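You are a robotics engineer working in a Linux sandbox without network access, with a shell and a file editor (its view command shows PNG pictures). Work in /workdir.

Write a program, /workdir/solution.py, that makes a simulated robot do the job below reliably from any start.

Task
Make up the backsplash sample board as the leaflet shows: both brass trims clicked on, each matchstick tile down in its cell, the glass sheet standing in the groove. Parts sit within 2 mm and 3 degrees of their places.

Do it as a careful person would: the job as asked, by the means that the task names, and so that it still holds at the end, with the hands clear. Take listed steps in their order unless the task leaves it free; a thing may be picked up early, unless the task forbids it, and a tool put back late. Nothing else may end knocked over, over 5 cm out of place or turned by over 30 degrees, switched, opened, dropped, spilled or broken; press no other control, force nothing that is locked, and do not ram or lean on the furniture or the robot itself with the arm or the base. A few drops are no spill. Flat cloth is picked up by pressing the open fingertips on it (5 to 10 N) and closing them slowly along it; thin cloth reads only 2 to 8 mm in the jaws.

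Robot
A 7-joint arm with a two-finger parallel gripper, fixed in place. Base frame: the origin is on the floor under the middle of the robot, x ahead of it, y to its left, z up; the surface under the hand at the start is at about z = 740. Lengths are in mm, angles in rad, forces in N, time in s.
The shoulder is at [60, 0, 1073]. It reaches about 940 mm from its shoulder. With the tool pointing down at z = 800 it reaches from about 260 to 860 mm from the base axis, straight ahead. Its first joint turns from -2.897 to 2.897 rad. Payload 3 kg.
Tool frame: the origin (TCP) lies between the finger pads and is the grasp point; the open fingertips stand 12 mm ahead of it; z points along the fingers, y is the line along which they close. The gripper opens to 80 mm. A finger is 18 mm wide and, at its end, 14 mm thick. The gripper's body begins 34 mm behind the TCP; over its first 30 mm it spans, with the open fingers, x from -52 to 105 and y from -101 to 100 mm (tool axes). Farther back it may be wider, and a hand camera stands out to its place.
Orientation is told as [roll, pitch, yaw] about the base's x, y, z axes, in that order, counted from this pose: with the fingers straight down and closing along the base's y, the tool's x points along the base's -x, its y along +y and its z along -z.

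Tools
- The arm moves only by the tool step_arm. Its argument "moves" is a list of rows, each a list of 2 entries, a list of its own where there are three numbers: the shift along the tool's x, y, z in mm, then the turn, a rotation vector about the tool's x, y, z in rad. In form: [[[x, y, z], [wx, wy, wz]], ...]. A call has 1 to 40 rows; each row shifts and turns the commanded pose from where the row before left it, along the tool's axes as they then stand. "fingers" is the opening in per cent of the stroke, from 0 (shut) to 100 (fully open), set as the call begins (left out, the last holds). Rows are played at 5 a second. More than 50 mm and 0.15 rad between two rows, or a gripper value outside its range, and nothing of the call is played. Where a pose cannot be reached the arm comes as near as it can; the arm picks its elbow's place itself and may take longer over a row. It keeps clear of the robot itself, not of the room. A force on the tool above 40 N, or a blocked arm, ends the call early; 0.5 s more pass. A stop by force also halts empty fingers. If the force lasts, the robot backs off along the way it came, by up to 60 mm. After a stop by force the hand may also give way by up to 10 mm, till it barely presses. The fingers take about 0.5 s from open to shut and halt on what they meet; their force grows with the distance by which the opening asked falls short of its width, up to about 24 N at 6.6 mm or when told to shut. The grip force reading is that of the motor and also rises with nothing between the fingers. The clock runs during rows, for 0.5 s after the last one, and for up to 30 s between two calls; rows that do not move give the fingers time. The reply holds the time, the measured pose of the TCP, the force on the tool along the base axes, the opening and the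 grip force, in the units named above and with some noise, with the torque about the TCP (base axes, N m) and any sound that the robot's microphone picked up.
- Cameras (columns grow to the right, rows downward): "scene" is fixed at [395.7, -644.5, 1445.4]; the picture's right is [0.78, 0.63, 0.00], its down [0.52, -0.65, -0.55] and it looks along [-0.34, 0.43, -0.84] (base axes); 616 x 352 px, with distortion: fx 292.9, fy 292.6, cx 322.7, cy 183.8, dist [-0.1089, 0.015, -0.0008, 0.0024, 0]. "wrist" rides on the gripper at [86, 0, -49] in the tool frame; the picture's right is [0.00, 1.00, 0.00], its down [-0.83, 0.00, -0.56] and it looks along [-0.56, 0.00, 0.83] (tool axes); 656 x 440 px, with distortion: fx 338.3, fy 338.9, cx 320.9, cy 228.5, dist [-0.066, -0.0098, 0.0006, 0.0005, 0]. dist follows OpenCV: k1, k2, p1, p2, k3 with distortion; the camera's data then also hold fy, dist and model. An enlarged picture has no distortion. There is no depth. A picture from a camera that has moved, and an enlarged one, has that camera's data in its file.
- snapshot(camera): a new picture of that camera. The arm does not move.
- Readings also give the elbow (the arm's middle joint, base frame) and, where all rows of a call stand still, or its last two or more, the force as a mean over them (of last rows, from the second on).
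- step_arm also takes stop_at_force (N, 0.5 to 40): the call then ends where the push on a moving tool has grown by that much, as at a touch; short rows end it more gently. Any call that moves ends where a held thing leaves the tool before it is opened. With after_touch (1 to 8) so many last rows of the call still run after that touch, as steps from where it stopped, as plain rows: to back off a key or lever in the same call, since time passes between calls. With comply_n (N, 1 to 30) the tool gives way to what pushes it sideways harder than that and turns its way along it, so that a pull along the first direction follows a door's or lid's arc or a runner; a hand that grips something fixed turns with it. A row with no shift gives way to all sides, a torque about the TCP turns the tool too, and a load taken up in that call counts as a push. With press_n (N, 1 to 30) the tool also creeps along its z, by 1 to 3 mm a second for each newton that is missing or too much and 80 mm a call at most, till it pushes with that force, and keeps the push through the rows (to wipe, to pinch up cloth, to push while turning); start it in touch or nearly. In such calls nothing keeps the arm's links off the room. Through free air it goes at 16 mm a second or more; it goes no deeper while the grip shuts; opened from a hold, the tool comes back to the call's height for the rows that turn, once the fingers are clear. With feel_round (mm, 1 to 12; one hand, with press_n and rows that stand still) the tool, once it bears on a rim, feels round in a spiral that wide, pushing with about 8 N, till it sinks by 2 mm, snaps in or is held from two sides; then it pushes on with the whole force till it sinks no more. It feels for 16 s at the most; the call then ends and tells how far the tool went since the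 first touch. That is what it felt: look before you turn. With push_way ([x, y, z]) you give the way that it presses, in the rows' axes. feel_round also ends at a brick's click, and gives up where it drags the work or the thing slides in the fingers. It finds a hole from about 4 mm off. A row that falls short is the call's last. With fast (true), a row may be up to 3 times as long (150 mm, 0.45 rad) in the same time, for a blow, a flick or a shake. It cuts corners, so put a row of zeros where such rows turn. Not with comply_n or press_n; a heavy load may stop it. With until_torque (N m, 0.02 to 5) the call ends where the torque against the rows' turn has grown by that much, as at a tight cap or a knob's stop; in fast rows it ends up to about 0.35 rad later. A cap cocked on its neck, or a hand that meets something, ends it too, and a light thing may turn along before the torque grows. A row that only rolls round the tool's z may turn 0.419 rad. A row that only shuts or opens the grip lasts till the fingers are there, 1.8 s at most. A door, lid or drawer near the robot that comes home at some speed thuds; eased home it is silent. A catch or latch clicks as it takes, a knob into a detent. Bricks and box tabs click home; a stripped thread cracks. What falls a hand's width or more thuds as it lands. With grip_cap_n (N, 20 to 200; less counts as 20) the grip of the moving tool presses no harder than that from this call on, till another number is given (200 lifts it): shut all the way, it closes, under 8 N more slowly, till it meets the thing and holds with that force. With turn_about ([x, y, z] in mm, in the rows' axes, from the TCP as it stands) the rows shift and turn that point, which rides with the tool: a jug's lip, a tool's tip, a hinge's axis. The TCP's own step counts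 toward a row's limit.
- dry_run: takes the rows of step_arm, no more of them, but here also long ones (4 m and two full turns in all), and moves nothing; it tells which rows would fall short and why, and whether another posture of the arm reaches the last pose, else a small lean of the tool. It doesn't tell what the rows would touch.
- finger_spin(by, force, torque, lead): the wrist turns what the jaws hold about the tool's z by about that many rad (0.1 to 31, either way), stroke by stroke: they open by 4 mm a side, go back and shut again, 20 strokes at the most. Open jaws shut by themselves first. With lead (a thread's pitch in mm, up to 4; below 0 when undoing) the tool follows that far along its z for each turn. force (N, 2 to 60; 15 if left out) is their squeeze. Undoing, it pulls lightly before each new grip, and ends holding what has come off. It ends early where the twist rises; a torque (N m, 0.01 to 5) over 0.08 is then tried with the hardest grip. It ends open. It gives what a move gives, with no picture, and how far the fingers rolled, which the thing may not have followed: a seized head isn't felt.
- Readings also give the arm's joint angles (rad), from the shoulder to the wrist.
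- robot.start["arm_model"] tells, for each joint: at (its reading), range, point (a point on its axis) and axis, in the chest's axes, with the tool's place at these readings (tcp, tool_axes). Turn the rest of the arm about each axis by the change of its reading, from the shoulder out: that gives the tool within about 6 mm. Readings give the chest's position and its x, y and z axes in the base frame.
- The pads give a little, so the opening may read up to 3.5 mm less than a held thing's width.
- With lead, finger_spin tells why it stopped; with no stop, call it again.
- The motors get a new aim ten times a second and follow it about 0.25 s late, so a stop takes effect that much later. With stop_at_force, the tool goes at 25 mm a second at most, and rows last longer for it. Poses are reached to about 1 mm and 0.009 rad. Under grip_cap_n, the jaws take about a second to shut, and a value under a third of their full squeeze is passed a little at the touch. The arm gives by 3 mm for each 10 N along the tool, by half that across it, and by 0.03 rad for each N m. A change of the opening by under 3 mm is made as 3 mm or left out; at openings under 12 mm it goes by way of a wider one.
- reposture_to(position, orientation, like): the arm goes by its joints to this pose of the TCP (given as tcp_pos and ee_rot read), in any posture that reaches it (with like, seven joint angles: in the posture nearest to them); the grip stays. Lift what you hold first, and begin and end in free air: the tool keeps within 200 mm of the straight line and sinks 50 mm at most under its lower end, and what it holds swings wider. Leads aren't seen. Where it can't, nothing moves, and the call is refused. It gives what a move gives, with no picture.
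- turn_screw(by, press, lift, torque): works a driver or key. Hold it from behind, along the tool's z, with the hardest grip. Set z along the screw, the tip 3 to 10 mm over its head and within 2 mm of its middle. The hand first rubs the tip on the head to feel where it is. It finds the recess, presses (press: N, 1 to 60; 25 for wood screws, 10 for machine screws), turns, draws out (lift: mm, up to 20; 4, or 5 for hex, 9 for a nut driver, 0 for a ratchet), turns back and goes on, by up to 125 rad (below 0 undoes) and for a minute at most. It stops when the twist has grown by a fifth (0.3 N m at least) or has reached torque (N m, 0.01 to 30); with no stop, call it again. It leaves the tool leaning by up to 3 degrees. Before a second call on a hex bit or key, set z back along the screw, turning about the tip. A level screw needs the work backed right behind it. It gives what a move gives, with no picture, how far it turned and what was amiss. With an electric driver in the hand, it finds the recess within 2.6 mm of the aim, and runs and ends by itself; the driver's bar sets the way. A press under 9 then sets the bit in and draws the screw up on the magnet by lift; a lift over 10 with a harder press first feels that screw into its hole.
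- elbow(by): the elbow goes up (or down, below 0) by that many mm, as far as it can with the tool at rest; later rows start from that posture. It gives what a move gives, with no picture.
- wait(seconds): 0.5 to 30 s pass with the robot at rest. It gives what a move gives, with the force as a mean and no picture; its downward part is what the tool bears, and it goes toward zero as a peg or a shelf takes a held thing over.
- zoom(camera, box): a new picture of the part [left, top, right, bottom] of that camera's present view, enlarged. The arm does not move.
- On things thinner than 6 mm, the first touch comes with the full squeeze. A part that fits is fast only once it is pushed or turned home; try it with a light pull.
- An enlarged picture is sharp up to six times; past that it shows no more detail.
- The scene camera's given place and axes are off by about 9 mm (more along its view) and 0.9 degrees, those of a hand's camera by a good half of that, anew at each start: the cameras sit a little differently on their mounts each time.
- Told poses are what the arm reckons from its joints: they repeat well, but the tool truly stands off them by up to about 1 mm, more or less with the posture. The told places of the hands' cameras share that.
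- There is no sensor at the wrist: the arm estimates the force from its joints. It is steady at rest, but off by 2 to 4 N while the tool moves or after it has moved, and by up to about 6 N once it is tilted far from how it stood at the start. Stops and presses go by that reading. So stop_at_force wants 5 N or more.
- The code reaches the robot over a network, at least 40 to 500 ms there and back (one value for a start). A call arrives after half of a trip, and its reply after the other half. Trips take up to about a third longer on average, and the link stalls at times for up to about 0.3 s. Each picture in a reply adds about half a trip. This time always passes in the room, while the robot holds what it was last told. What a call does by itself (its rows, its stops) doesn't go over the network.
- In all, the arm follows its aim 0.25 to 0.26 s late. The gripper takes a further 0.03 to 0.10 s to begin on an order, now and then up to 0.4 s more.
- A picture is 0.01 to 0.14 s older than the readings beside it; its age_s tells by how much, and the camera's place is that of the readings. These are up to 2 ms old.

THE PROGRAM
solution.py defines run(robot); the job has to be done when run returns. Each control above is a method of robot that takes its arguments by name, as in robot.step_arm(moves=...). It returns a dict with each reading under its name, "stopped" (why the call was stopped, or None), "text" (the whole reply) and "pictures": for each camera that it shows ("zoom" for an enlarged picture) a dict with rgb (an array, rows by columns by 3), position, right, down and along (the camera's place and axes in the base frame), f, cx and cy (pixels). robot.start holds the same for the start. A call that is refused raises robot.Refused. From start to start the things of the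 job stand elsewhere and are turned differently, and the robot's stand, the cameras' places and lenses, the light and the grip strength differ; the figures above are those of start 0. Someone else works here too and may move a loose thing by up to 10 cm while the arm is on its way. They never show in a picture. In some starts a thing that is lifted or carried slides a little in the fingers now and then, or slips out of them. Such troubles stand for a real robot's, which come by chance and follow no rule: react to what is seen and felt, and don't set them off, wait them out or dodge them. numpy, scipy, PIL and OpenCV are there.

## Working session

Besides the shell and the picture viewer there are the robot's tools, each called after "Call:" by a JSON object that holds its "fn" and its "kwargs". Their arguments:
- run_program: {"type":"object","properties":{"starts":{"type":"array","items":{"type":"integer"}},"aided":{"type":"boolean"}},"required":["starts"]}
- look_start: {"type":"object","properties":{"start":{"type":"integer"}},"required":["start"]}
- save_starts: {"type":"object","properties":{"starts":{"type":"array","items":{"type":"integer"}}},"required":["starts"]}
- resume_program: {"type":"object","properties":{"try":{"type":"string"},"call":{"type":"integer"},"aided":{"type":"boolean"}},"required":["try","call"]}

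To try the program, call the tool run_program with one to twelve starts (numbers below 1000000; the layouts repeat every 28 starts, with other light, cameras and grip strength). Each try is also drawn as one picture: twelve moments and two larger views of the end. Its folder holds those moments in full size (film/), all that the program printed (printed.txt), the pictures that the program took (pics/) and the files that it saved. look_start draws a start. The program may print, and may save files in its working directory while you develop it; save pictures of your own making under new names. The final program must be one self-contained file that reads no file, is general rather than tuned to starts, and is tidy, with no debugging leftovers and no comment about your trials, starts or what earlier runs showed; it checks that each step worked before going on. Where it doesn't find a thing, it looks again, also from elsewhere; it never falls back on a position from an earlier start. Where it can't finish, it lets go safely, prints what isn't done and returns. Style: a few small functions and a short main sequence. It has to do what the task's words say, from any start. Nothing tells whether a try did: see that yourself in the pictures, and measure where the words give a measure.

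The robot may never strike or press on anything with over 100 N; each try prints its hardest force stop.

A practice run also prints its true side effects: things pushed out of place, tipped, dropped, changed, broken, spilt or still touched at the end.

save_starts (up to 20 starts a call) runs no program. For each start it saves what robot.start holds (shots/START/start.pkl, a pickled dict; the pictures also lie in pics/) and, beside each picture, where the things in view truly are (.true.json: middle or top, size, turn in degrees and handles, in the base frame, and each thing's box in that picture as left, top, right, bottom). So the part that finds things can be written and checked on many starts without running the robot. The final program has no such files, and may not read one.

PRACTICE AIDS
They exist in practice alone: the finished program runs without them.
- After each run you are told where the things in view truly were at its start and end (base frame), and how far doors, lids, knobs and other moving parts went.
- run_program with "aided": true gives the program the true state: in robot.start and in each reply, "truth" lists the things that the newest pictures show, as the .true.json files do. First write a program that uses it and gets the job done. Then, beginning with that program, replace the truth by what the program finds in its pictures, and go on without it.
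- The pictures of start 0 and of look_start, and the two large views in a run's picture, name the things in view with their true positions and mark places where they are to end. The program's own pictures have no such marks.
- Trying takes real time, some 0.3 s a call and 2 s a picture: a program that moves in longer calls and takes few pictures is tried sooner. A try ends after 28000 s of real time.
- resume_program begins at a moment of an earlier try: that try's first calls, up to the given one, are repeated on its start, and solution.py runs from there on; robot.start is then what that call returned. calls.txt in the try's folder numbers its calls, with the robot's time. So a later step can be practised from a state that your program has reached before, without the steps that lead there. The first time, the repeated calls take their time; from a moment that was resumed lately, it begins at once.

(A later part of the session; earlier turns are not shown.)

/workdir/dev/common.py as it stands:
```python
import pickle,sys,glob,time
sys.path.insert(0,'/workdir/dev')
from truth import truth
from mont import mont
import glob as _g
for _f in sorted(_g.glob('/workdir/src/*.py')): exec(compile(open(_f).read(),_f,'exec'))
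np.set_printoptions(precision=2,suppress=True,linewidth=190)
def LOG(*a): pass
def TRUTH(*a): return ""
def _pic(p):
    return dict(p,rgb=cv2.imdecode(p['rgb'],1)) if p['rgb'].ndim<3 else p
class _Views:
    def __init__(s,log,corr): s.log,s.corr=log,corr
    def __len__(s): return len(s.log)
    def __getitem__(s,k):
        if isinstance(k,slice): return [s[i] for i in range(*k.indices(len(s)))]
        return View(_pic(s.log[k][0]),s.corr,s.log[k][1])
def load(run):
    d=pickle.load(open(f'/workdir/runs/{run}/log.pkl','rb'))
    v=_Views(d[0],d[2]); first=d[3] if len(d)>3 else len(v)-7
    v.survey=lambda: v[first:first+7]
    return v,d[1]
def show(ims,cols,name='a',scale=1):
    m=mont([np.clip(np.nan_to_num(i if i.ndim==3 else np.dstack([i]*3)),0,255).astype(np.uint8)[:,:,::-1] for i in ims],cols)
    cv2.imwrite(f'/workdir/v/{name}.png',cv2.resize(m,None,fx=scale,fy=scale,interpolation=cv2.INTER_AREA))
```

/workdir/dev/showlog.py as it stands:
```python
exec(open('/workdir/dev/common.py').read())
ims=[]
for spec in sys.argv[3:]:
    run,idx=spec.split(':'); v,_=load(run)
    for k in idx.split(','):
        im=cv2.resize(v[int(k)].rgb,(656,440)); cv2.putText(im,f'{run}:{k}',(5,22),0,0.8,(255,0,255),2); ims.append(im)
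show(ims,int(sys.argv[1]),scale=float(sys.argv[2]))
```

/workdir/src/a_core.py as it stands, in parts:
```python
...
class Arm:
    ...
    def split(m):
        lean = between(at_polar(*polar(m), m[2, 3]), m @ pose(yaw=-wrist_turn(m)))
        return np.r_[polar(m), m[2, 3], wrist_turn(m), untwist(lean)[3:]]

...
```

Call:
{"fn": "run_program", "kwargs": {"starts": [20,21,22], "aided": true}}

```text
start 20: the program ran to its end; ended at 3822 s after 1757 calls; force stops 0; side effects: none; picture: runs/029_start20/film.png
truly, at the start (base frame, mm): medium matchstick tile middle [657.0, 328.0, 745.0], turned -66.0 degrees; short matchstick tile middle [557.0, -435.0, 745.0], turned 141.0 degrees; medium matchstick tile middle [510.0, 325.0, 745.0], turned -124.0 degrees; long matchstick tile middle [420.0, -251.0, 745.0], turned 129.0 degrees; long matchstick tile middle [369.0, 131.0, 745.0], turned 48.0 degrees; short matchstick tile middle [646.0, 249.0, 745.0], turned 28.0 degrees; medium matchstick tile middle [735.0, -281.0, 745.0], turned -141.0 degrees; medium matchstick tile middle [523.0, -282.0, 745.0], turned -174.0 degrees; medium matchstick tile middle [571.0, 410.0, 745.0], turned -139.0 degrees; medium matchstick tile middle [736.0, 85.0, 745.0], turned -109.0 degrees; short matchstick tile middle [443.0, 210.0, 745.0], turned 2.0 degrees; long matchstick tile middle [661.0, 495.0, 745.0], turned 31.0 degrees; long matchstick tile middle [756.0, -23.0, 745.0], turned -118.0 degrees; short matchstick tile middle [410.0, -83.0, 745.0], turned 130.0 degrees; long matchstick tile middle [717.0, -415.0, 745.0], turned -149.0 degrees; short matchstick tile middle [530.0, -373.0, 745.0], turned -61.0 degrees
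truly, at the end (base frame, mm): medium matchstick tile middle [630.0, 65.0, 766.0], turned -90.0 degrees; short matchstick tile middle [534.0, 78.0, 766.0], turned -90.0 degrees; medium matchstick tile middle [630.0, -65.0, 766.0], turned -90.0 degrees; long matchstick tile middle [611.0, 52.0, 766.0], turned 90.0 degrees; long matchstick tile middle [574.0, 53.0, 769.0], turned 92.0 degrees; short matchstick tile middle [592.0, 78.0, 766.0], turned 90.0 degrees; medium matchstick tile middle [592.0, 13.0, 766.0], turned -90.0 degrees; medium matchstick tile middle [592.0, -65.0, 766.0], turned -90.0 degrees; medium matchstick tile middle [479.0, 74.0, 745.0], turned -80.0 degrees; medium matchstick tile middle [479.0, -74.0, 745.0], turned 79.0 degrees; short matchstick tile middle [554.0, 59.0, 766.0], turned 90.0 degrees; long matchstick tile middle [558.0, 52.0, 776.0], turned -90.0 degrees; long matchstick tile middle [554.0, -52.0, 766.0], turned -90.0 degrees; short matchstick tile middle [629.0, 0.0, 766.0], turned -91.0 degrees; long matchstick tile middle [611.0, -52.0, 766.0], turned -90.0 degrees; short matchstick tile middle [534.0, -78.0, 766.0], turned -90.0 degrees
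brass part: it slipped out of the fingers
white part: it slipped out of the fingers
grey part: it slipped out of the fingers
white part: it slipped out of the fingers
grey part: it did not go home
grey part: it did not go home
grey part: it did not go home
grey part: it did not go home
white part: it did not go home
white part: it did not go home
white part: it did not go home
white part: it did not go home
teal part: it slipped out of the fingers
teal part: it could not be picked up
teal part: it could not be picked up
teal part: it could not be picked up
white part: it slipped out of the fingers
grey part: it was not found where it can be reached
grey part: it was not found where it can be reached
grey part: it was not found where it can be reached
grey part: it was not found where it can be reached
Not done: part 11 (grey), part 12 (white), part 13 (teal), part 17 (grey)

start 21: the program ran to its end; ended at 1009 s after 584 calls; force stops 0; side effects: none; picture: runs/029_start21/film.png
truly, at the start (base frame, mm): medium matchstick tile middle [235.0, 690.0, 745.0], turned -50.0 degrees; short matchstick tile middle [696.0, 443.0, 745.0], turned 137.0 degrees; medium matchstick tile middle [445.0, 670.0, 745.0], turned -145.0 degrees; long matchstick tile middle [753.0, 278.0, 745.0], turned 45.0 degrees; long matchstick tile middle [363.0, 690.0, 745.0], turned -174.0 degrees; short matchstick tile middle [143.0, 700.0, 745.0], turned -165.0 degrees; medium matchstick tile middle [652.0, 165.0, 745.0], turned -86.0 degrees; medium matchstick tile middle [759.0, 166.0, 745.0], turned -59.0 degrees; medium matchstick tile middle [53.0, 670.0, 745.0], turned 64.0 degrees; medium matchstick tile middle [164.0, 428.0, 745.0], turned -20.0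 degrees; short matchstick tile middle [297.0, 614.0, 745.0], turned 72.0 degrees; long matchstick tile middle [304.0, 377.0, 745.0], turned 26.0 degrees; long matchstick tile middle [871.0, 176.0, 745.0], turned -57.0 degrees; short matchstick tile middle [378.0, 239.0, 745.0], turned 111.0 degrees; long matchstick tile middle [588.0, -39.0, 745.0], turned -27.0 degrees; short matchstick tile middle [514.0, 167.0, 745.0], turned -141.0 degrees
truly, at the end (base frame, mm): medium matchstick tile middle [434.0, 527.0, 766.0], turned -45.0 degrees; short matchstick tile middle [358.0, 469.0, 766.0], turned 135.0 degrees; medium matchstick tile middle [527.0, 435.0, 766.0], turned -45.0 degrees; long matchstick tile middle [431.0, 504.0, 766.0], turned 135.0 degrees; long matchstick tile middle [504.0, 430.0, 766.0], turned 135.0 degrees; short matchstick tile middle [469.0, 358.0, 766.0], turned 135.0 degrees; medium matchstick tile middle [445.0, 463.0, 766.0], turned -45.0 degrees; medium matchstick tile middle [450.0, 431.0, 766.0], turned -45.0 degrees; medium matchstick tile middle [394.0, 486.0, 766.0], turned 135.0 degrees; medium matchstick tile middle [500.0, 408.0, 766.0], turned -46.0 degrees; short matchstick tile middle [496.0, 385.0, 766.0], turned -44.0 degrees; long matchstick tile middle [390.0, 464.0, 766.0], turned 135.0 degrees; long matchstick tile middle [464.0, 391.0, 766.0], turned -45.0 degrees; short matchstick tile middle [480.0, 481.0, 766.0], turned 135.0 degrees; long matchstick tile middle [414.0, 414.0, 766.0], turned -45.0 degrees; short matchstick tile middle [398.0, 509.0, 766.0], turned -45.0 degrees
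brass part: it slipped out of the fingers
blue part: it slipped out of the fingers
blue part: it slipped out of the fingers
grey part: it slipped out of the fingers
teal part: it slipped out of the fingers
teal part: the arm did not get where it was sent
grey part: it slipped out of the fingers
Not done: part 12 (white)

start 22: the program ran to its end; ended at 1253 s after 633 calls; force stops 1, the hardest at 40 N; side effects: none; picture: runs/029_start22/film.png
truly, at the start (base frame, mm): medium matchstick tile middle [628.0, 197.0, 745.0], turned -109.0 degrees; short matchstick tile middle [678.0, -154.0, 745.0], turned -125.0 degrees; medium matchstick tile middle [378.0, 172.0, 745.0], turned -148.0 degrees; long matchstick tile middle [595.0, -316.0, 745.0], turned 31.0 degrees; long matchstick tile middle [695.0, 302.0, 745.0], turned -65.0 degrees; short matchstick tile middle [422.0, 1.0, 745.0], turned -129.0 degrees; medium matchstick tile middle [533.0, -396.0, 745.0], turned 27.0 degrees; medium matchstick tile middle [369.0, -492.0, 745.0], turned -97.0 degrees; medium matchstick tile middle [706.0, 190.0, 745.0], turned 27.0 degrees; medium matchstick tile middle [315.0, 270.0, 745.0], turned -39.0 degrees; short matchstick tile middle [558.0, 227.0, 745.0], turned -2.0 degrees; long matchstick tile middle [747.0, 422.0, 745.0], turned 1.0 degrees; long matchstick tile middle [525.0, -470.0, 745.0], turned 149.0 degrees; short matchstick tile middle [369.0, -187.0, 745.0], turned -148.0 degrees; long matchstick tile middle [788.0, -439.0, 745.0], turned 124.0 degrees; short matchstick tile middle [492.0, -314.0, 745.0], turned -148.0 degrees
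truly, at the end (base frame, mm): medium matchstick tile middle [580.0, 15.0, 766.0], turned -90.0 degrees; short matchstick tile middle [485.0, 28.0, 766.0], turned -90.0 degrees; medium matchstick tile middle [579.0, -115.0, 766.0], turned 90.0 degrees; long matchstick tile middle [561.0, 2.0, 766.0], turned 90.0 degrees; long matchstick tile middle [560.0, -102.0, 766.0], turned -90.0 degrees; short matchstick tile middle [542.0, 28.0, 766.0], turned -90.0 degrees; medium matchstick tile middle [541.0, -37.0, 766.0], turned 90.0 degrees; medium matchstick tile middle [541.0, -115.0, 766.0], turned -90.0 degrees; medium matchstick tile middle [523.0, 15.0, 766.0], turned 90.0 degrees; medium matchstick tile middle [523.0, -63.0, 766.0], turned 90.0 degrees; short matchstick tile middle [523.0, -128.0, 766.0], turned -90.0 degrees; long matchstick tile middle [504.0, 2.0, 766.0], turned -90.0 degrees; long matchstick tile middle [503.0, -102.0, 766.0], turned -90.0 degrees; short matchstick tile middle [580.0, -50.0, 766.0], turned -90.0 degrees; long matchstick tile middle [485.0, -50.0, 766.0], turned 90.0 degrees; short matchstick tile middle [484.0, -128.0, 766.0], turned 90.0 degrees
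teal part: it slipped out of the fingers
white part: it slipped out of the fingers
teal part: it slipped out of the fingers
white part: it slipped out of the fingers
blue part: it slipped out of the fingers
blue part: it slipped out of the fingers
The board is made up.
```

```bash
cd /workdir; python dev/ev.py runs/029_start*
```

```text
029_start20 0:tr,lo,inj 1:sl4 2:rp 3:tr,lo,inj 6:tr,inj 7:ns,sw4 8:sv 9:pf,tr,lo,rp,inj 10:pf,ns16,tr4,lo4,sw48,rp 11:ns16,tr4,lo4,sw48 12:pf30,tr4,inj 13:pf,ns4,sw6 14:sl 15:tr,lo,inj 16:sv8,tr4,rp3 18:ge2
029_start21 1:tr,lo,inj 4:tr,lo,inj 5:sl 7:tr,lo,SLID,inj 10:tr,sl,lo,up2,inj 13:tr2,sl,lo2,slip2,up,inj 14:sl 16:tr,lo,inj 18:ge
029_start22 0:SLID 1:pf2 2:tr,rp,inj 5:pf2,tr,sl2,lo,up,inj 8:tr,lo,inj 11:tr,lo,SLID,inj 13:sl 14:tr,lo,inj 15:sl2,f402 16:sl2 17:tr,sl,lo,inj 18:ge
```

```bash
cd /workdir && python dev/ev.py 029_start20:6 10 | cut -c1-150; python dev/ev.py 029_start20:7,8 9 | cut -c1-150; python dev/ev.py 029_start22:0,1,15 16 | cut -c1-170; grep -h -B1 -A2 "^SLID" runs/029*/log.txt | grep "in hand" | cut -c1-170; grep -h final runs/029_start2[12]/log.txt | awk '{print $2,$NF}' | tr '\n' ' '
```

```text
029_start20 ===== 6 grey 100.0 call 232
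grip [369.29 130.03] 335.51 [0. 0.] 15.0 29.0 turn 0.45
v51 hover (([-0.04, 0.33, -0.15]), (0.91)) | true long m [0.5 0.9 0. ] yaw -0 tilt 0
gripped 15.0 14.1 33.8 -0.02
v52 in hand [ 0.69 0.16 -11.87] [ 0.69 0.16 -1.49] 1.0 0.82 1.0 | true long m [ 0.9 0.2 -10.4] yaw -1 tilt 0
INJECT drop [30.56 38.31 41.05] 100.86
TROUBLE it slipped out of the fingers t: 449.5 | tcp_pos: [613.9, 37.1, 813.5] | ee_rot: [-0.001, 0.0, 1.759] | force: [1.0, 0.3, 0.8] | mean force: [
v53 fallen? 0.88 [-2.23 39.3 7.4 ] 0.98 | true long m [ 1.4 -0.8 2.6] yaw 0 tilt 180
NO STROKE 0
grip [ 716.23 -418.62] 778.39 [0. 0.] 15.0 29.0 turn 1.1
029_start20 ===== 7 blue 48.0 call 264
grip [646.84 247.38] 636.85 [0. 0.] 15.0 29.0 turn 0.12
v58 hover (([-0.81, 0.57, -1.96]), (1.0)) | true short [0.1 1.8 0. ] yaw -2 tilt 0
gripped 15.0 14.1 34.4 -0.77
v59 in hand [ -0.11 0.01 -10.02] [-0.11 0.01 -0.4 ] 1.0 0.73 1.0 | true short [ 1.1 1.5 -9.5] yaw 0 tilt 0
v60 in hand [ -0.19 0.06 -10. ] [-0.08 0.05 0.02] 1.0 0.73 1.0 | true short [ 1.1 0.2 -9.2] yaw -0 tilt 0
down [0.29 0.82 6.42] 784.0 [0.6, 1.3, 2.6] True
pressed 11.02 [1.1, -1.1, 1.2] 2 tilt 0.0
v61 laid [0.23 0.44 1.08] 1.0 | true short [1.7 0. 0. ] yaw 1 tilt 0
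029_start20 ===== 8 teal 74.0 call 305
survey again
v64 v65 v6..8 v69 v70 fallen? 0.0 [-63.9 -98.17 10.6 ] 0.82 | true long m [ 49.6 -92. -5.6] yaw 1 tilt 0
fallen? 0.05 [19.77 32.04 12. ] 0.59 | true long m [ 9.8 21.3 -7. ] yaw 88 tilt 0
fallen? 0.0 [ 0.65 -3.86 9.7 ] 0.66 | true long m [-4.8 44.6 0.3] yaw -87 tilt 180
fallen? 0.0 [ 1.22 -2.59 9.7 ] 0.45 | true long m [-9.6 42.6 0.3] yaw -82 tilt 180
fallen? 0.1 [ 51.21 107.47 13.8 ] 0.77 | true medium [-40.3 6.4 -8.8] yaw -4 tilt 0
fallen? 0.29 [48.48 61.85 12. ] 1.0 | true medium [ 5. 1. -7.] yaw 1 tilt 0
fallen? 0.0 [ 53.06 -132.96 10.4 ] 0.52 | true medium [69.6 7.4 -5.4] yaw 2 tilt 0
029_start22 ===== 0 brass 115.6 call 30
grip [484.21 304.27] 522.05 [0. 0.] 13.8 27.8 turn 0.52
v15 hover (([-1.15, 0.69, 1.24]), (0.96)) | true short [-39.5 -99.3 -1. ] yaw -67 tilt 0
gripped 13.8 13.2 43.8 -1.56
v16 in hand [-0.5 0.35 -9.69] [-0.5 0.35 0.15] 0.97 0.78 0.95 | true short [-41. -98.4 -11.4] yaw -69 tilt 0
v17 in hand [ -0.41 0.18 -11.91] [ 0.09 -0.17 -2.22] 0.97 0.8 0.84 | true short [-111.5 -60.9 -50. ] yaw 51 tilt 0
SLID
v18 in hand [ -0.89 0. -10.87] [-0.48 -0.18 1.05] 0.95 0.74 0.97 | true short [-111.2 -62. -49.9] yaw 51 tilt 0
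down [-0.25 0.44 0.91] 779.4 [-1.1, 0.9, 2.6] True
 EVENT 48 102.7 snap stopped in row 12: the force on the tool changed by as much as was asked; the commanded pose now lies on the row's line, as far along as the tool got
pressed 0.11 [-0.9, 0.3, 1.2] 1 tilt 0.0
v19 laid [-0.18 0.14 0.09] 0.85 | true short [-110.4 -62.7 -21.8] yaw 51 tilt 0
029_start22 ===== 1 brass 115.6 call 50
grip [701.68 74.95] 646.04 [-26. 0.] 13.8 27.8 turn 1.41
v20 hover (([ 0.08, 0.63, -0.44]), (0.98)) | true medium [115. 4.9 -1. ] yaw -58 tilt 0
gripped 13.8 12.8 44.4 0.3
v21 in hand [ 26.22 0.23 -14.33] [0.22 0.23 0.37] 0.89 0.94 1.0 | true medium [141. 4.2 -15.2] yaw -58 tilt 0
PICK FAILED None
v22 fallen? 0.1 [ 82.71 141.19 -18. ] 0.3 | true medium [ 21.7 105.4 2. ] yaw 66 tilt 0
grip [700.9 76.13] 645.4 [-26. 0.] 13.8 20.8 turn 1.42
v23 hover (([-1.08, 0.39, -0.69]), (1.0)) | true medium [113.9 3.4 -1. ] yaw -59 tilt 0
gripped 13.8 12.8 43.9 -0.2
v24 in hand [ 26.46 0.15 -13.71] [0.46 0.15 0.48] 0.94 0.97 1.0 | true medium [141.5 5.1 -14.9] yaw -58 tilt 0
PICK FAILED None
v25 fallen? 0.11 [ 71.31 141.19 -18. ] 0.29 | true medium [ 32. 104.7 2. ] yaw 67 tilt 0
grip [701.04 76.29] 645.56 [-16. 0.] 13.8 27.8 turn -1.74
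v26 hover (([-0.25, 0.46, -0.68]), (0.98)) | true medium [113.8 3.6 -1. ] yaw -59 tilt 0
gripped 13.8 12.8 43.9 -0.07
029_start22 ===== 15 white 48.0 call 489
slide [ 679.28 -161.7 763.81] 640.05 by [19.27 52.58 -1.2 ] turn -1.17 tilt 0.18 refused 0
touched True 0.12
 EVENT 494 962.1 None stopped in row 13: the force on the tool passed its limit at 40 N (the readings are from after the stop); the commanded pose is now the measured one
slid [0.7, 0.8, 0.5] stopped in row 13: the force on the tool passed its limit at 40 N (the readings are from after the stop); the commanded pose is now the measured one
v107 fallen? 0.0 [ 71.82 -18.85 19. ] 0.43 | true short [ 26.1 -17.1 -14. ] yaw -84 tilt 0
slide [ 687.82 -134.07 763.81] 641.98 by [17.25 26.95 -1.2 ] turn 0.79 tilt 0.18 refused 0
touched True 0.12
slid [-1.6, -0.3, 4.2] None
v108 fallen? 0.0 [110.07 -91.17 0. ] 0.16 | true medium [-66.3 18.7 5. ] yaw -83 tilt 0
grip [ 703.64 -113.62] 653.59 [0. 0.] 48.0 62.0 turn -0.38
v109 hover (([-0.19, -0.03, -0.01]), (1.0)) | true short [0.2 0.9 0. ] yaw -0 tilt 0
gripped 48.0 47.1 44.2 -0.79
v110 in hand [ 0.7 0.12 -9.94] [ 0.7 0.12 -0.33] 1.0 0.55 1.0 | true short [-0.8 0.3 -9.3] yaw 90 tilt 0
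v111 in hand [ 0.53 -0.05 -9.99] [-0.17 -0.17 -0.05] 1.0 0.61 1.0 | true short [-0.8 0.5 -9.7] yaw 90 tilt 0
down [ 0.13 -0.86 -0.43] 785.8 [0.7, 1.1, -0.2] False
in hand [  1.15   0.08 -12.59] [ 0.   -0.17 -1.8 ] 0.93 0.57 0.59 | true short  [  1.2   0.1 -11.4] yaw -0 tilt 0
in hand [  1.04   0.1  -12.43] [-0.11  0.02  0.16] 0.91 0.55 0.91 | true short  [  1.9   0.2 -12.2] yaw -0 tilt 0
in hand [ -0.41   0.18 -11.91] [ 0.09 -0.17 -2.22] 0.97 0.8 0.84 | true short  [-111.5  -60.9  -50. ] yaw 51 tilt 0
in hand [ -0.89   0.   -10.87] [-0.48 -0.18  1.05] 0.95 0.74 0.97 | true short  [-111.2  -62.   -49.9] yaw 51 tilt 0
in hand [  0.56   0.09 -12.57] [ 0.48 -0.06 -2.25] 0.98 0.72 0.67 | true medium [  0.7   0.1 -11.9] yaw 0 tilt 180
in hand [  0.45   0.11 -12.51] [-0.11  0.02  0.06] 0.98 0.75 0.98 | true medium [  1.1   0.2 -12.4] yaw 0 tilt 180
brass 0.5 brass 0.61 teal 0.61 white 0.86 blue 0.98 white 0.82 grey 0.64 blue 0.8 teal 0.93 white 0.75 grey 0.95 white 0.55 teal 1.0 teal 0.93 blue 0.8 white 1.0 grey 0.89 blue 0.95 glass 0.97 brass 0.71 brass 0.71 teal 0.75 white 0.86 blue 0.91 white 0.82 grey 0.59 blue 0.64 teal 1.0 white 0.98 grey 0.95 white 0.57 teal 0.8 teal 0.82 blue 0.89 white 1.0 grey 0.8 blue 1.0 glass 1.0 
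```

```bash
cd /workdir && grep -H "limit at 40" runs/02[5-9]*/log.txt | grep EVENT | sed 's/stopped in row//; s/the force.*measured one//' | cut -c1-150; python dev/ev.py 025_start15:17 12 025_start12:0 | cut -c1-150; python dev/showlog.py 3 0.8 029_start22:107,108,21
```

```text
runs/025_start12/log.txt:  EVENT 46 99.5 snap  12:  [582.5, 115.2, 785.4] 0.0
runs/025_start15/log.txt:  EVENT 349 590.6 None  8:  [323.3, -66.0, 764.8] 0.0
runs/025_start15/log.txt:  EVENT 376 639.4 None  4:  [318.0, -68.1, 764.9] 0.0
runs/025_start15/log.txt:  EVENT 384 654.4 None  11:  [315.6, -67.2, 764.6] 0.0
runs/025_start15/log.txt:  EVENT 385 655.7 None  4:  [321.0, -71.7, 764.9] 0.0
runs/026_start2/log.txt:  EVENT 1560 2632.4 None  1:  [559.5, 58.8, 783.4] 18.1
runs/026_start2/log.txt:  EVENT 2298 4172.5 None  1:  [447.2, -134.0, 785.8] 0.0
runs/026_start6/log.txt:  EVENT 844 1639.2 None  1:  [541.9, -36.5, 783.7] 21.2
runs/026_start6/log.txt:  EVENT 1003 1930.8 snap  2:  [548.2, 63.3, 785.4] 0.0
runs/029_start22/log.txt:  EVENT 494 962.1 None  13:  [696.2, -107.9, 762.9] 0.0
025_start15 ===== 17 blue 48.0 call 335
slide [291.4 -55.97 764.73] 238.07 by [ 50.95 -38.73 -1.2 ] turn 0.37 tilt 0.35 refused 0
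touched True -0.61
slid [0.2, -1.0, 1.1] None
v69 slide [300.45 -56.26 764.73] 246.94 by [ 51.99 -20.81 -1.2 ] turn -1.2 tilt 0.35 refused 0
touched True -0.12
 EVENT 349 590.6 None stopped in row 8: the force on the tool passed its limit at 40 N (the readings are from after the stop); the commanded pose is n
slid [1.3, -2.5, -0.1] stopped in row 8: the force on the tool passed its limit at 40 N (the readings are from after the stop); the commanded pose is 
v70 slide [311.43 -60.49 764.73] 258.6 by [ 29.66 -37.74 -1.2 ] turn -1.19 tilt 0.35 refused 0
touched True -0.36
slid [1.6, -0.8, 2.4] stopped in row 4: the force on the tool changed by as much as was asked; the commanded pose now lies on the row's line, as far a
v71 slide [313.07 -62.3 764.73] 260.63 by [ 30.03 -37.45 -1.2 ] turn -1.18 tilt 0.35 refused 0
025_start12 ===== 0 brass 114.5 call 30
grip [446.47 23.06] 387.16 [0. 0.] 13.8 27.8 turn -1.35
v15 hover (([ 0.26, -0.74, -0.84]), (1.0)) | true medium [-128.6 -53. -1. ] yaw 35 tilt 0
gripped 13.8 13.5 22.0 -0.63
v16 in hand [ -0.58 0.33 -11.4 ] [-0.58 0.33] 1.0 0.8 | true medium [-128.5 -54.5 -12. ] yaw 36 tilt 0
down [-0.09 0.39 0.24] 779.4 [-1.5, 0.0, 0.0] False
 EVENT 46 99.5 snap stopped in row 12: the force on the tool passed its limit at 40 N (the readings are from after the stop); the commanded pose is no
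pressed 0.84 [-0.6, -0.2, 1.6] 1 tilt 0.0
v17 laid [ 1.17 0.32 -0.08] 0.85 | true medium [-111.9 76.5 -21.6] yaw -20 tilt 0
```

View /workdir/v/a.png

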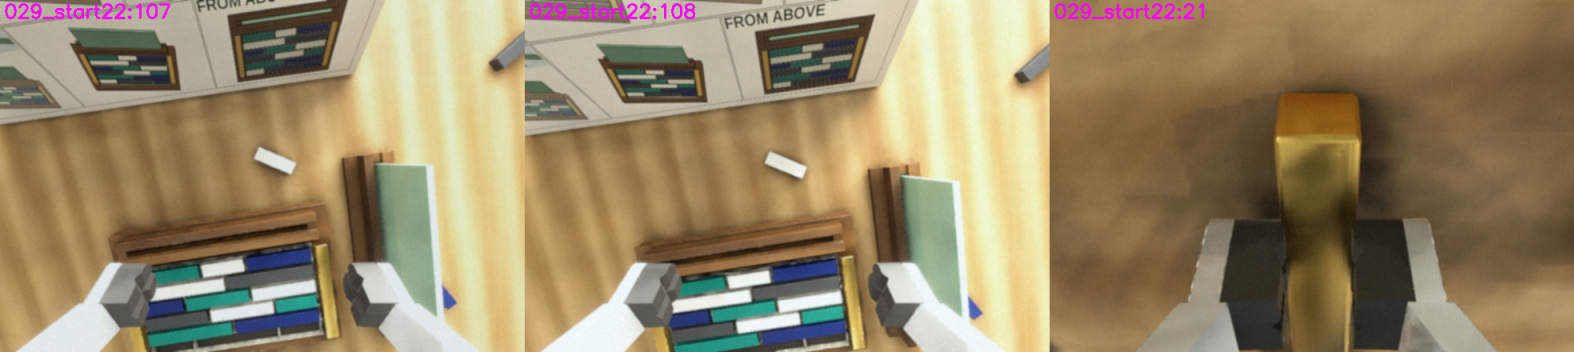

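```bash
cd /workdir && python dev/ev.py 025_start15:17 60 | grep -v "^touched\|EVENT" | cut -c1-110 | tail -22; python dev/ev.py 025_start19:5 30 | grep "in hand\|gripped\|hover" | cut -c1-120; python dev/showlog.py 3 0.8 025_start15:69,72,75; python - <<'E'
import glob,re,numpy as np
for pat in ('025*','029*'):
  S=[]
  for f in glob.glob(f'/workdir/runs/{pat}/log.txt'):
    L=open(f).read().split('\n')
    for i,l in enumerate(L):
        if l.startswith('in hand') and L[i-2].startswith('gripped'):
            x=l.split(']')[2].split(); S.append((float(x[0]),float(x[1])))
  S=np.array(S); print(pat,len(S),np.sort(S[:,0]-S[:,1])[:25].round(2),np.sort(S[:,0])[:10])
E
```

```text
025_start15 ===== 17 blue 48.0 call 335
slide [291.4 -55.97 764.73] 238.07 by [ 50.95 -38.73 -1.2 ] turn 0.37 tilt 0.35 refused 0
slid [0.2, -1.0, 1.1] None
v69 slide [300.45 -56.26 764.73] 246.94 by [ 51.99 -20.81 -1.2 ] turn -1.2 tilt 0.35 refused 0
slid [1.3, -2.5, -0.1] stopped in row 8: the force on the tool passed its limit at 40 N (the readings are from
v70 slide [311.43 -60.49 764.73] 258.6 by [ 29.66 -37.74 -1.2 ] turn -1.19 tilt 0.35 refused 0
slid [1.6, -0.8, 2.4] stopped in row 4: the force on the tool changed by as much as was asked; the commanded p
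v71 slide [313.07 -62.3 764.73] 260.63 by [ 30.03 -37.45 -1.2 ] turn -1.18 tilt 0.35 refused 0
slid [1.8, -3.7, 4.0] stopped in row 4: the force on the tool changed by as much as was asked; the commanded p
v72 slide [314.53 -64.19 764.73] 262.5 by [ 32.13 -23.83 -1.2 ] turn -1.18 tilt 0.35 refused 0
slid [-0.5, -0.6, -0.6] stopped in row 4: the force on the tool passed its limit at 40 N (the readings are fro
v73 slide [315.75 -66.35 764.73] 264.21 by [ 32.19 -23.74 -1.2 ] turn -1.17 tilt 0.35 refused 0
slid [2.0, -2.9, 0.2] stopped in row 4: the force on the tool passed its limit at 40 N (the readings are from 
v74 grip [319.2 -73.01] 269.29 [ 8. -0.] 15.0 29.0 turn 2.02
v75 hover (([0.1 , 0.68, 0.05]), (1.0)) | true short [ 0.9 -0.3 0. ] yaw -0 tilt 0
gripped 15.0 14.1 24.8 0.63
v76 in hand [ 6.58 -0.12 -10.4 ] [-1.42 -0.12] 0.98 0.75 | true short [ 7. 0.3 -10.9] yaw -0 tilt 1
down [0.23 0.36 0.44] 784.0 [-0.6, -1.1, 1.1] False
pressed -0.26 [-0.1, -1.2, 3.1] 2 tilt 0.0
v77 laid [ 0.04 -0.4 0.15] 0.93 | true short [-0.8 0.7 0. ] yaw 0 tilt 0
v33 hover (([-0.08, -0.29, 0.08]), (1.0)) | true long m [-0.1 -0.4 0. ] yaw 0 tilt 0
gripped 15.0 14.2 27.6 -0.49
v34 in hand [ 0.62 0.53 -10.4 ] [0.62 0.53] 1.0 0.97 | true long m [ 0.6 1.1 -10.1] yaw 0 tilt 0
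v36 hover (([ 0.47, 0.27, -0.11]), (1.0)) | true long m [0.7 0.6 0. ] yaw 0 tilt 0
gripped 15.0 14.2 27.4 -0.61
v37 in hand [ 0.35 0.5 -10.4 ] [0.35 0.5 ] 0.82 1.0 | true long m [-0.2 1. -9.8] yaw 0 tilt 0
v39 hover (([ 0.52, 0.31, -0.04]), (1.0)) | true long m [0.2 0.6 0. ] yaw 0 tilt 0
gripped 15.0 14.2 27.3 -0.72
v40 in hand [ 0.35 0.54 -10.4 ] [0.35 0.54] 1.0 0.94 | true long m [ 0.1 1.4 -9.9] yaw 0 tilt 0
v42 hover (([ 0.49, 0.39, -0.03]), (1.0)) | true long m [0.6 1.1 0. ] yaw 0 tilt 0
gripped 15.0 14.2 26.9 -0.6
v43 in hand [ 0.62 0.59 -10.4 ] [0.62 0.59] 1.0 0.94 | true long m [ 0.2 0.4 -9.5] yaw 0 tilt 0
v45 hover (([ 0.42, 0.14, -0.03]), (1.0)) | true long m [0.6 0.2 0. ] yaw 0 tilt 0
gripped 15.0 14.2 27.3 -0.38
v46 in hand [ 0.6 0.43 -10.4 ] [0.6 0.43] 1.0 0.97 | true long m [-0.2 0.5 -9.9] yaw 1 tilt 0
v48 hover (([0.41, 0.09, 0.02]), (1.0)) | true long m [0.7 0.7 0. ] yaw 0 tilt 0
gripped 15.0 14.2 27.1 -0.62
v49 in hand [ 0.59 0.47 -10.4 ] [0.59 0.47] 1.0 0.92 | true long m [ 0.7 0.5 -9.9] yaw 1 tilt 0
025* 157 [-0.18 -0.02  0.03  0.03  0.05  0.06  0.06  0.06  0.07  0.08  0.08  0.09
  0.09  0.1   0.12  0.12  0.12  0.12  0.13  0.14  0.14  0.15  0.15  0.16
  0.16] [0.77 0.8  0.8  0.82 0.82 0.82 0.82 0.82 0.82 0.82]
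029* 80 [-0.05 -0.03 -0.01  0.04  0.08  0.08  0.09  0.09  0.09  0.09  0.09  0.09
  0.12  0.14  0.15  0.15  0.15  0.16  0.17  0.18  0.18  0.18  0.19  0.2
  0.2 ] [0.7  0.8  0.82 0.89 0.89 0.9  0.91 0.92 0.93 0.93]
```

View /workdir/v/a.png

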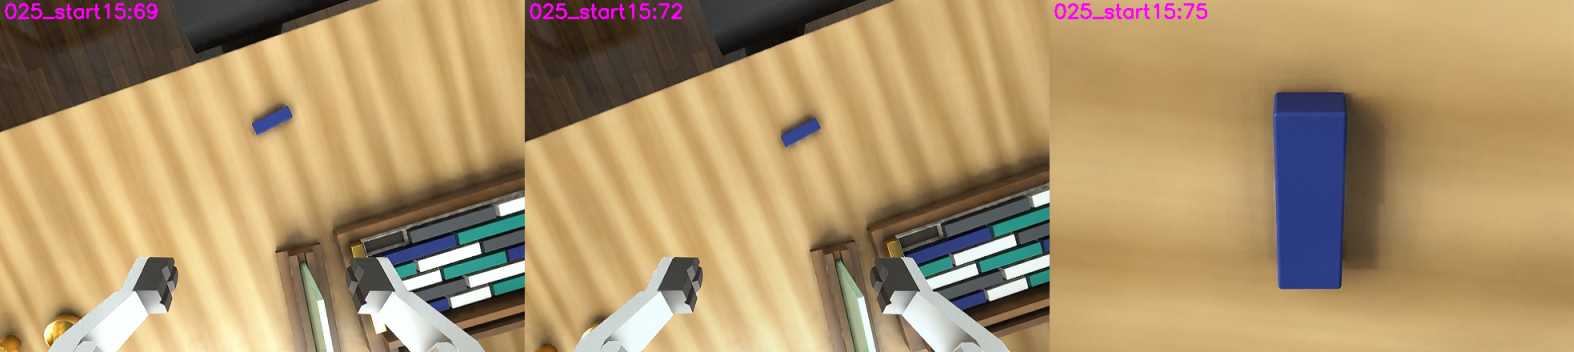

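```bash
cd /workdir && python - <<'E'
import glob,re,numpy as np
arr=lambda l,i=0:np.array(re.findall(r'\[([^\]]*)\]',l)[i].split(),float)
for f in sorted(glob.glob('/workdir/runs/018*/log.txt')+glob.glob('/workdir/runs/025*/log.txt')+glob.glob('/workdir/runs/029*/log.txt')):
    L=[l for l in open(f).read().split('\n') if not l.startswith(('  view','  EVENT','fallen'))]
    for i,l in enumerate(L):
        if l.startswith('====='): head=' '.join(l.split()[1:4])
        if l.startswith('slide') and 'tilt 0.2 ' not in l:
            p,d=arr(l),arr(l,1); nx=next((m for m in L[i+1:i+6] if m.startswith(('slide','grip ['))),None)
            if nx is None: continue
            got=arr(nx)[:2]-p[:2]; turn=float(l.split('turn')[1].split()[0]); yaw=turn+np.arctan2(p[1],p[0]-60)
            rel=np.degrees((np.arctan2(d[1],d[0])-yaw+np.pi)%(2*np.pi)-np.pi)
            print(f.split('/')[-2][:3],f.split('/')[-2][9:],head,'r%.0f'%np.hypot(p[0]-60,p[1]),'tilt',l.split('tilt')[1].split()[0],'rel %.0f'%rel,'want %.0f got %.0f'%(np.hypot(*d[:2]),np.hypot(*got)),'STOP'*('stopped' in L[i+2]))
E
```

```text
018 0 3 white 48.0 r575 tilt 0.35 rel 63 want 2 got 1 
018 0 3 white 48.0 r575 tilt 0.35 rel -58 want 2 got 2 
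018 0 3 white 48.0 r575 tilt 0.35 rel -40 want 2 got 189 
018 0 14 blue 100.0 r590 tilt 0.35 rel 0 want 24 got 29 
018 0 15 white 48.0 r705 tilt 0.28 rel 62 want 64 got 10 
018 0 15 white 48.0 r702 tilt 0.18 rel 71 want 64 got 44 STOP
018 0 15 white 48.0 r716 tilt 0.18 rel 54 want 24 got 15 
018 1 8 teal 74.0 r864 tilt 0.55 rel 15 want 88 got 89 
018 1 14 blue 100.0 r817 tilt 0.35 rel 119 want 56 got 53 
018 10 1 brass 114.5 r705 tilt 0.35 rel -15 want 32 got 34 
018 10 5 white 100.0 r759 tilt 0.35 rel 110 want 232 got 118 
018 10 11 white 74.0 r837 tilt 0.35 rel -0 want 72 got 77 
018 10 16 grey 100.0 r830 tilt 0.35 rel 90 want 96 got 96 
018 11 1 brass 114.5 r840 tilt 0.35 rel -23 want 64 got 66 
018 11 11 white 74.0 r859 tilt 0.55 rel -9 want 88 got 89 
018 11 13 teal 100.0 r862 tilt 0.55 rel -0 want 88 got 90 
018 11 14 blue 100.0 r700 tilt 0.35 rel 165 want 72 got 76 
018 11 15 white 48.0 r852 tilt 0.59 rel 137 want 88 got 56 
018 11 15 white 48.0 r801 tilt 0.18 rel 45 want 40 got 28 
018 11 17 blue 48.0 r846 tilt 0.35 rel 15 want 72 got 63 
018 3 1 brass 114.5 r796 tilt 0.35 rel 138 want 40 got 39 
018 3 1 brass 114.5 r548 tilt 0.35 rel 149 want 4 got 391 
018 3 4 blue 74.0 r577 tilt 0.35 rel -127 want 3 got 221 
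018 3 8 teal 74.0 r802 tilt 0.55 rel 103 want 56 got 67 
018 3 8 teal 74.0 r749 tilt 0.35 rel 124 want 80 got 83 
018 3 9 white 74.0 r540 tilt 0.35 rel -138 want 3 got 526 
018 3 12 teal 48.0 r529 tilt 0.35 rel 130 want 3 got 512 
018 3 16 grey 100.0 r871 tilt 0.55 rel -15 want 104 got 103 
018 4 1 brass 114.5 r666 tilt 0.35 rel -30 want 48 got 19 
018 4 1 brass 114.5 r654 tilt 0.35 rel -30 want 32 got 32 
018 4 8 teal 74.0 r587 tilt 0.35 rel 165 want 80 got 84 
018 4 15 white 48.0 r817 tilt 0.35 rel 45 want 48 got 27 
018 4 17 blue 48.0 r220 tilt 0.35 rel 15 want 80 got 2 STOP
018 4 17 blue 48.0 r220 tilt 0.35 rel 15 want 80 got 3 STOP
018 4 17 blue 48.0 r223 tilt 0.35 rel 0 want 80 got 3 STOP
018 4 17 blue 48.0 r226 tilt 0.35 rel 15 want 72 got 1 STOP
018 4 17 blue 48.0 r225 tilt 0.35 rel 15 want 72 got 5 STOP
018 4 17 blue 48.0 r230 tilt 0.35 rel 0 want 72 got 1 STOP
018 4 17 blue 48.0 r231 tilt 0.35 rel -0 want 72 got 2 STOP
018 4 17 blue 48.0 r233 tilt 0.35 rel 15 want 64 got 2 STOP
018 4 17 blue 48.0 r235 tilt 0.35 rel 15 want 64 got 0 STOP
018 4 17 blue 48.0 r235 tilt 0.35 rel 0 want 64 got 3 STOP
018 4 17 blue 48.0 r238 tilt 0.35 rel 0 want 64 got 3 STOP
018 4 17 blue 48.0 r239 tilt 0.35 rel -0 want 64 got 9 STOP
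018 4 17 blue 48.0 r245 tilt 0.35 rel -90 want 56 got 1 STOP
018 4 17 blue 48.0 r246 tilt 0.35 rel -90 want 56 got 0 STOP
018 4 17 blue 48.0 r246 tilt 0.35 rel -90 want 56 got 4 STOP
018 4 17 blue 48.0 r249 tilt 0.35 rel -90 want 56 got 2 STOP
018 4 17 blue 48.0 r248 tilt 0.35 rel -90 want 56 got 2 STOP
018 4 17 blue 48.0 r248 tilt 0.35 rel -90 want 56 got 3 STOP
018 4 17 blue 48.0 r250 tilt 0.35 rel -75 want 48 got 3 STOP
018 4 17 blue 48.0 r252 tilt 0.35 rel -90 want 48 got 0 STOP
018 4 17 blue 48.0 r252 tilt 0.35 rel -75 want 48 got 1 STOP
018 4 17 blue 48.0 r253 tilt 0.35 rel -90 want 48 got 2 STOP
018 4 17 blue 48.0 r254 tilt 0.35 rel -90 want 48 got 2 STOP
018 4 17 blue 48.0 r256 tilt 0.35 rel -90 want 48 got 3 STOP
018 4 17 blue 48.0 r259 tilt 0.35 rel -75 want 40 got 2 STOP
018 4 17 blue 48.0 r260 tilt 0.35 rel -90 want 40 got 1 STOP
018 4 17 blue 48.0 r262 tilt 0.35 rel -90 want 40 got 1 STOP
018 4 17 blue 48.0 r263 tilt 0.35 rel -90 want 40 got 6 STOP
018 5 1 brass 114.5 r714 tilt 0.35 rel -33 want 32 got 32 
018 5 1 brass 114.5 r544 tilt 0.35 rel -101 want 5 got 599 
018 5 13 teal 100.0 r871 tilt 0.7 rel 0 want 112 got 110 
018 5 14 blue 100.0 r799 tilt 0.35 rel 73 want 40 got 40 
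018 6 15 white 48.0 r713 tilt 0.18 rel 99 want 72 got 28 
018 6 15 white 48.0 r698 tilt 0.18 rel 55 want 40 got 19 STOP
018 6 16 grey 100.0 r573 tilt 0.35 rel -180 want 56 got 62 
018 7 8 teal 74.0 r821 tilt 0.35 rel -30 want 40 got 44 
018 7 16 grey 100.0 r614 tilt 0.35 rel -19 want 48 got 53 
018 8 10 grey 74.0 r827 tilt 0.35 rel -8 want 56 got 63 
018 8 14 blue 100.0 r599 tilt 0.35 rel -15 want 56 got 58 
018 8 17 blue 48.0 r703 tilt 0.35 rel -27 want 40 got 32 
018 9 8 teal 74.0 r823 tilt 0.35 rel 0 want 56 got 59 
018 9 14 blue 100.0 r845 tilt 0.55 rel 144 want 80 got 81 
025 12 1 brass 114.5 r696 tilt 0.35 rel -45 want 32 got 26 
025 14 8 teal 74.0 r771 tilt 0.18 rel 165 want 80 got 73 
025 14 15 white 48.0 r516 tilt 0.35 rel 154 want 24 got 21 
025 14 16 grey 100.0 r844 tilt 0.35 rel 176 want 112 got 82 
025 15 17 blue 48.0 r238 tilt 0.35 rel -45 want 64 got 9 
025 15 17 blue 48.0 r247 tilt 0.35 rel 60 want 56 got 12 STOP
025 15 17 blue 48.0 r259 tilt 0.35 rel 30 want 48 got 2 STOP
025 15 17 blue 48.0 r261 tilt 0.35 rel 30 want 48 got 2 STOP
025 15 17 blue 48.0 r262 tilt 0.35 rel 45 want 40 got 2 STOP
025 15 17 blue 48.0 r264 tilt 0.35 rel 45 want 40 got 8 STOP
025 17 4 blue 74.0 r814 tilt 0.35 rel 30 want 40 got 41 
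025 17 15 white 48.0 r504 tilt 0.35 rel 105 want 24 got 16 
025 17 16 grey 100.0 r828 tilt 0.35 rel -21 want 48 got 49 
025 18 10 grey 74.0 r862 tilt 0.55 rel 51 want 96 got 95 
025 18 14 blue 100.0 r802 tilt 0.18 rel 120 want 56 got 12 
025 18 14 blue 100.0 r794 tilt 0.35 rel -174 want 32 got 32 
025 18 15 white 48.0 r701 tilt 0.35 rel -172 want 32 got 20 
025 18 16 grey 100.0 r868 tilt 0.55 rel 2 want 96 got 90 
025 19 1 brass 114.5 r796 tilt 0.35 rel -15 want 24 got 8 
025 19 8 teal 74.0 r883 tilt 0.7 rel -4 want 120 got 117 
025 19 14 blue 100.0 r725 tilt 0.18 rel 90 want 120 got 77 
025 19 14 blue 100.0 r734 tilt 0.18 rel 103 want 104 got 98 
025 19 16 grey 100.0 r822 tilt 0.18 rel 63 want 56 got 57 
029 20 1 brass 115.6 r756 tilt 0.35 rel -45 want 48 got 11 
029 20 1 brass 115.6 r752 tilt 0.35 rel -30 want 40 got 5 
029 20 1 brass 115.6 r748 tilt 0.35 rel -15 want 32 got 4 
029 20 1 brass 115.6 r745 tilt 0.35 rel -45 want 32 got 23 
029 20 14 blue 100.0 r699 tilt 0.35 rel -10 want 24 got 25 
029 21 5 white 100.0 r748 tilt 0.35 rel -45 want 32 got 33 
029 21 14 blue 100.0 r834 tilt 0.35 rel -39 want 80 got 76 
029 22 5 white 100.0 r619 tilt 0.35 rel -164 want 72 got 55 
029 22 13 teal 100.0 r810 tilt 0.35 rel 135 want 32 got 34 
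029 22 15 white 48.0 r640 tilt 0.18 rel 152 want 56 got 29 STOP
029 22 15 white 48.0 r642 tilt 0.18 rel 24 want 32 got 26 
029 22 16 grey 100.0 r853 tilt 0.55 rel -11 want 80 got 0 
029 22 16 grey 100.0 r852 tilt 0.55 rel -10 want 80 got 65 
029 22 17 blue 48.0 r531 tilt 0.35 rel 100 want 32 got 22 
```

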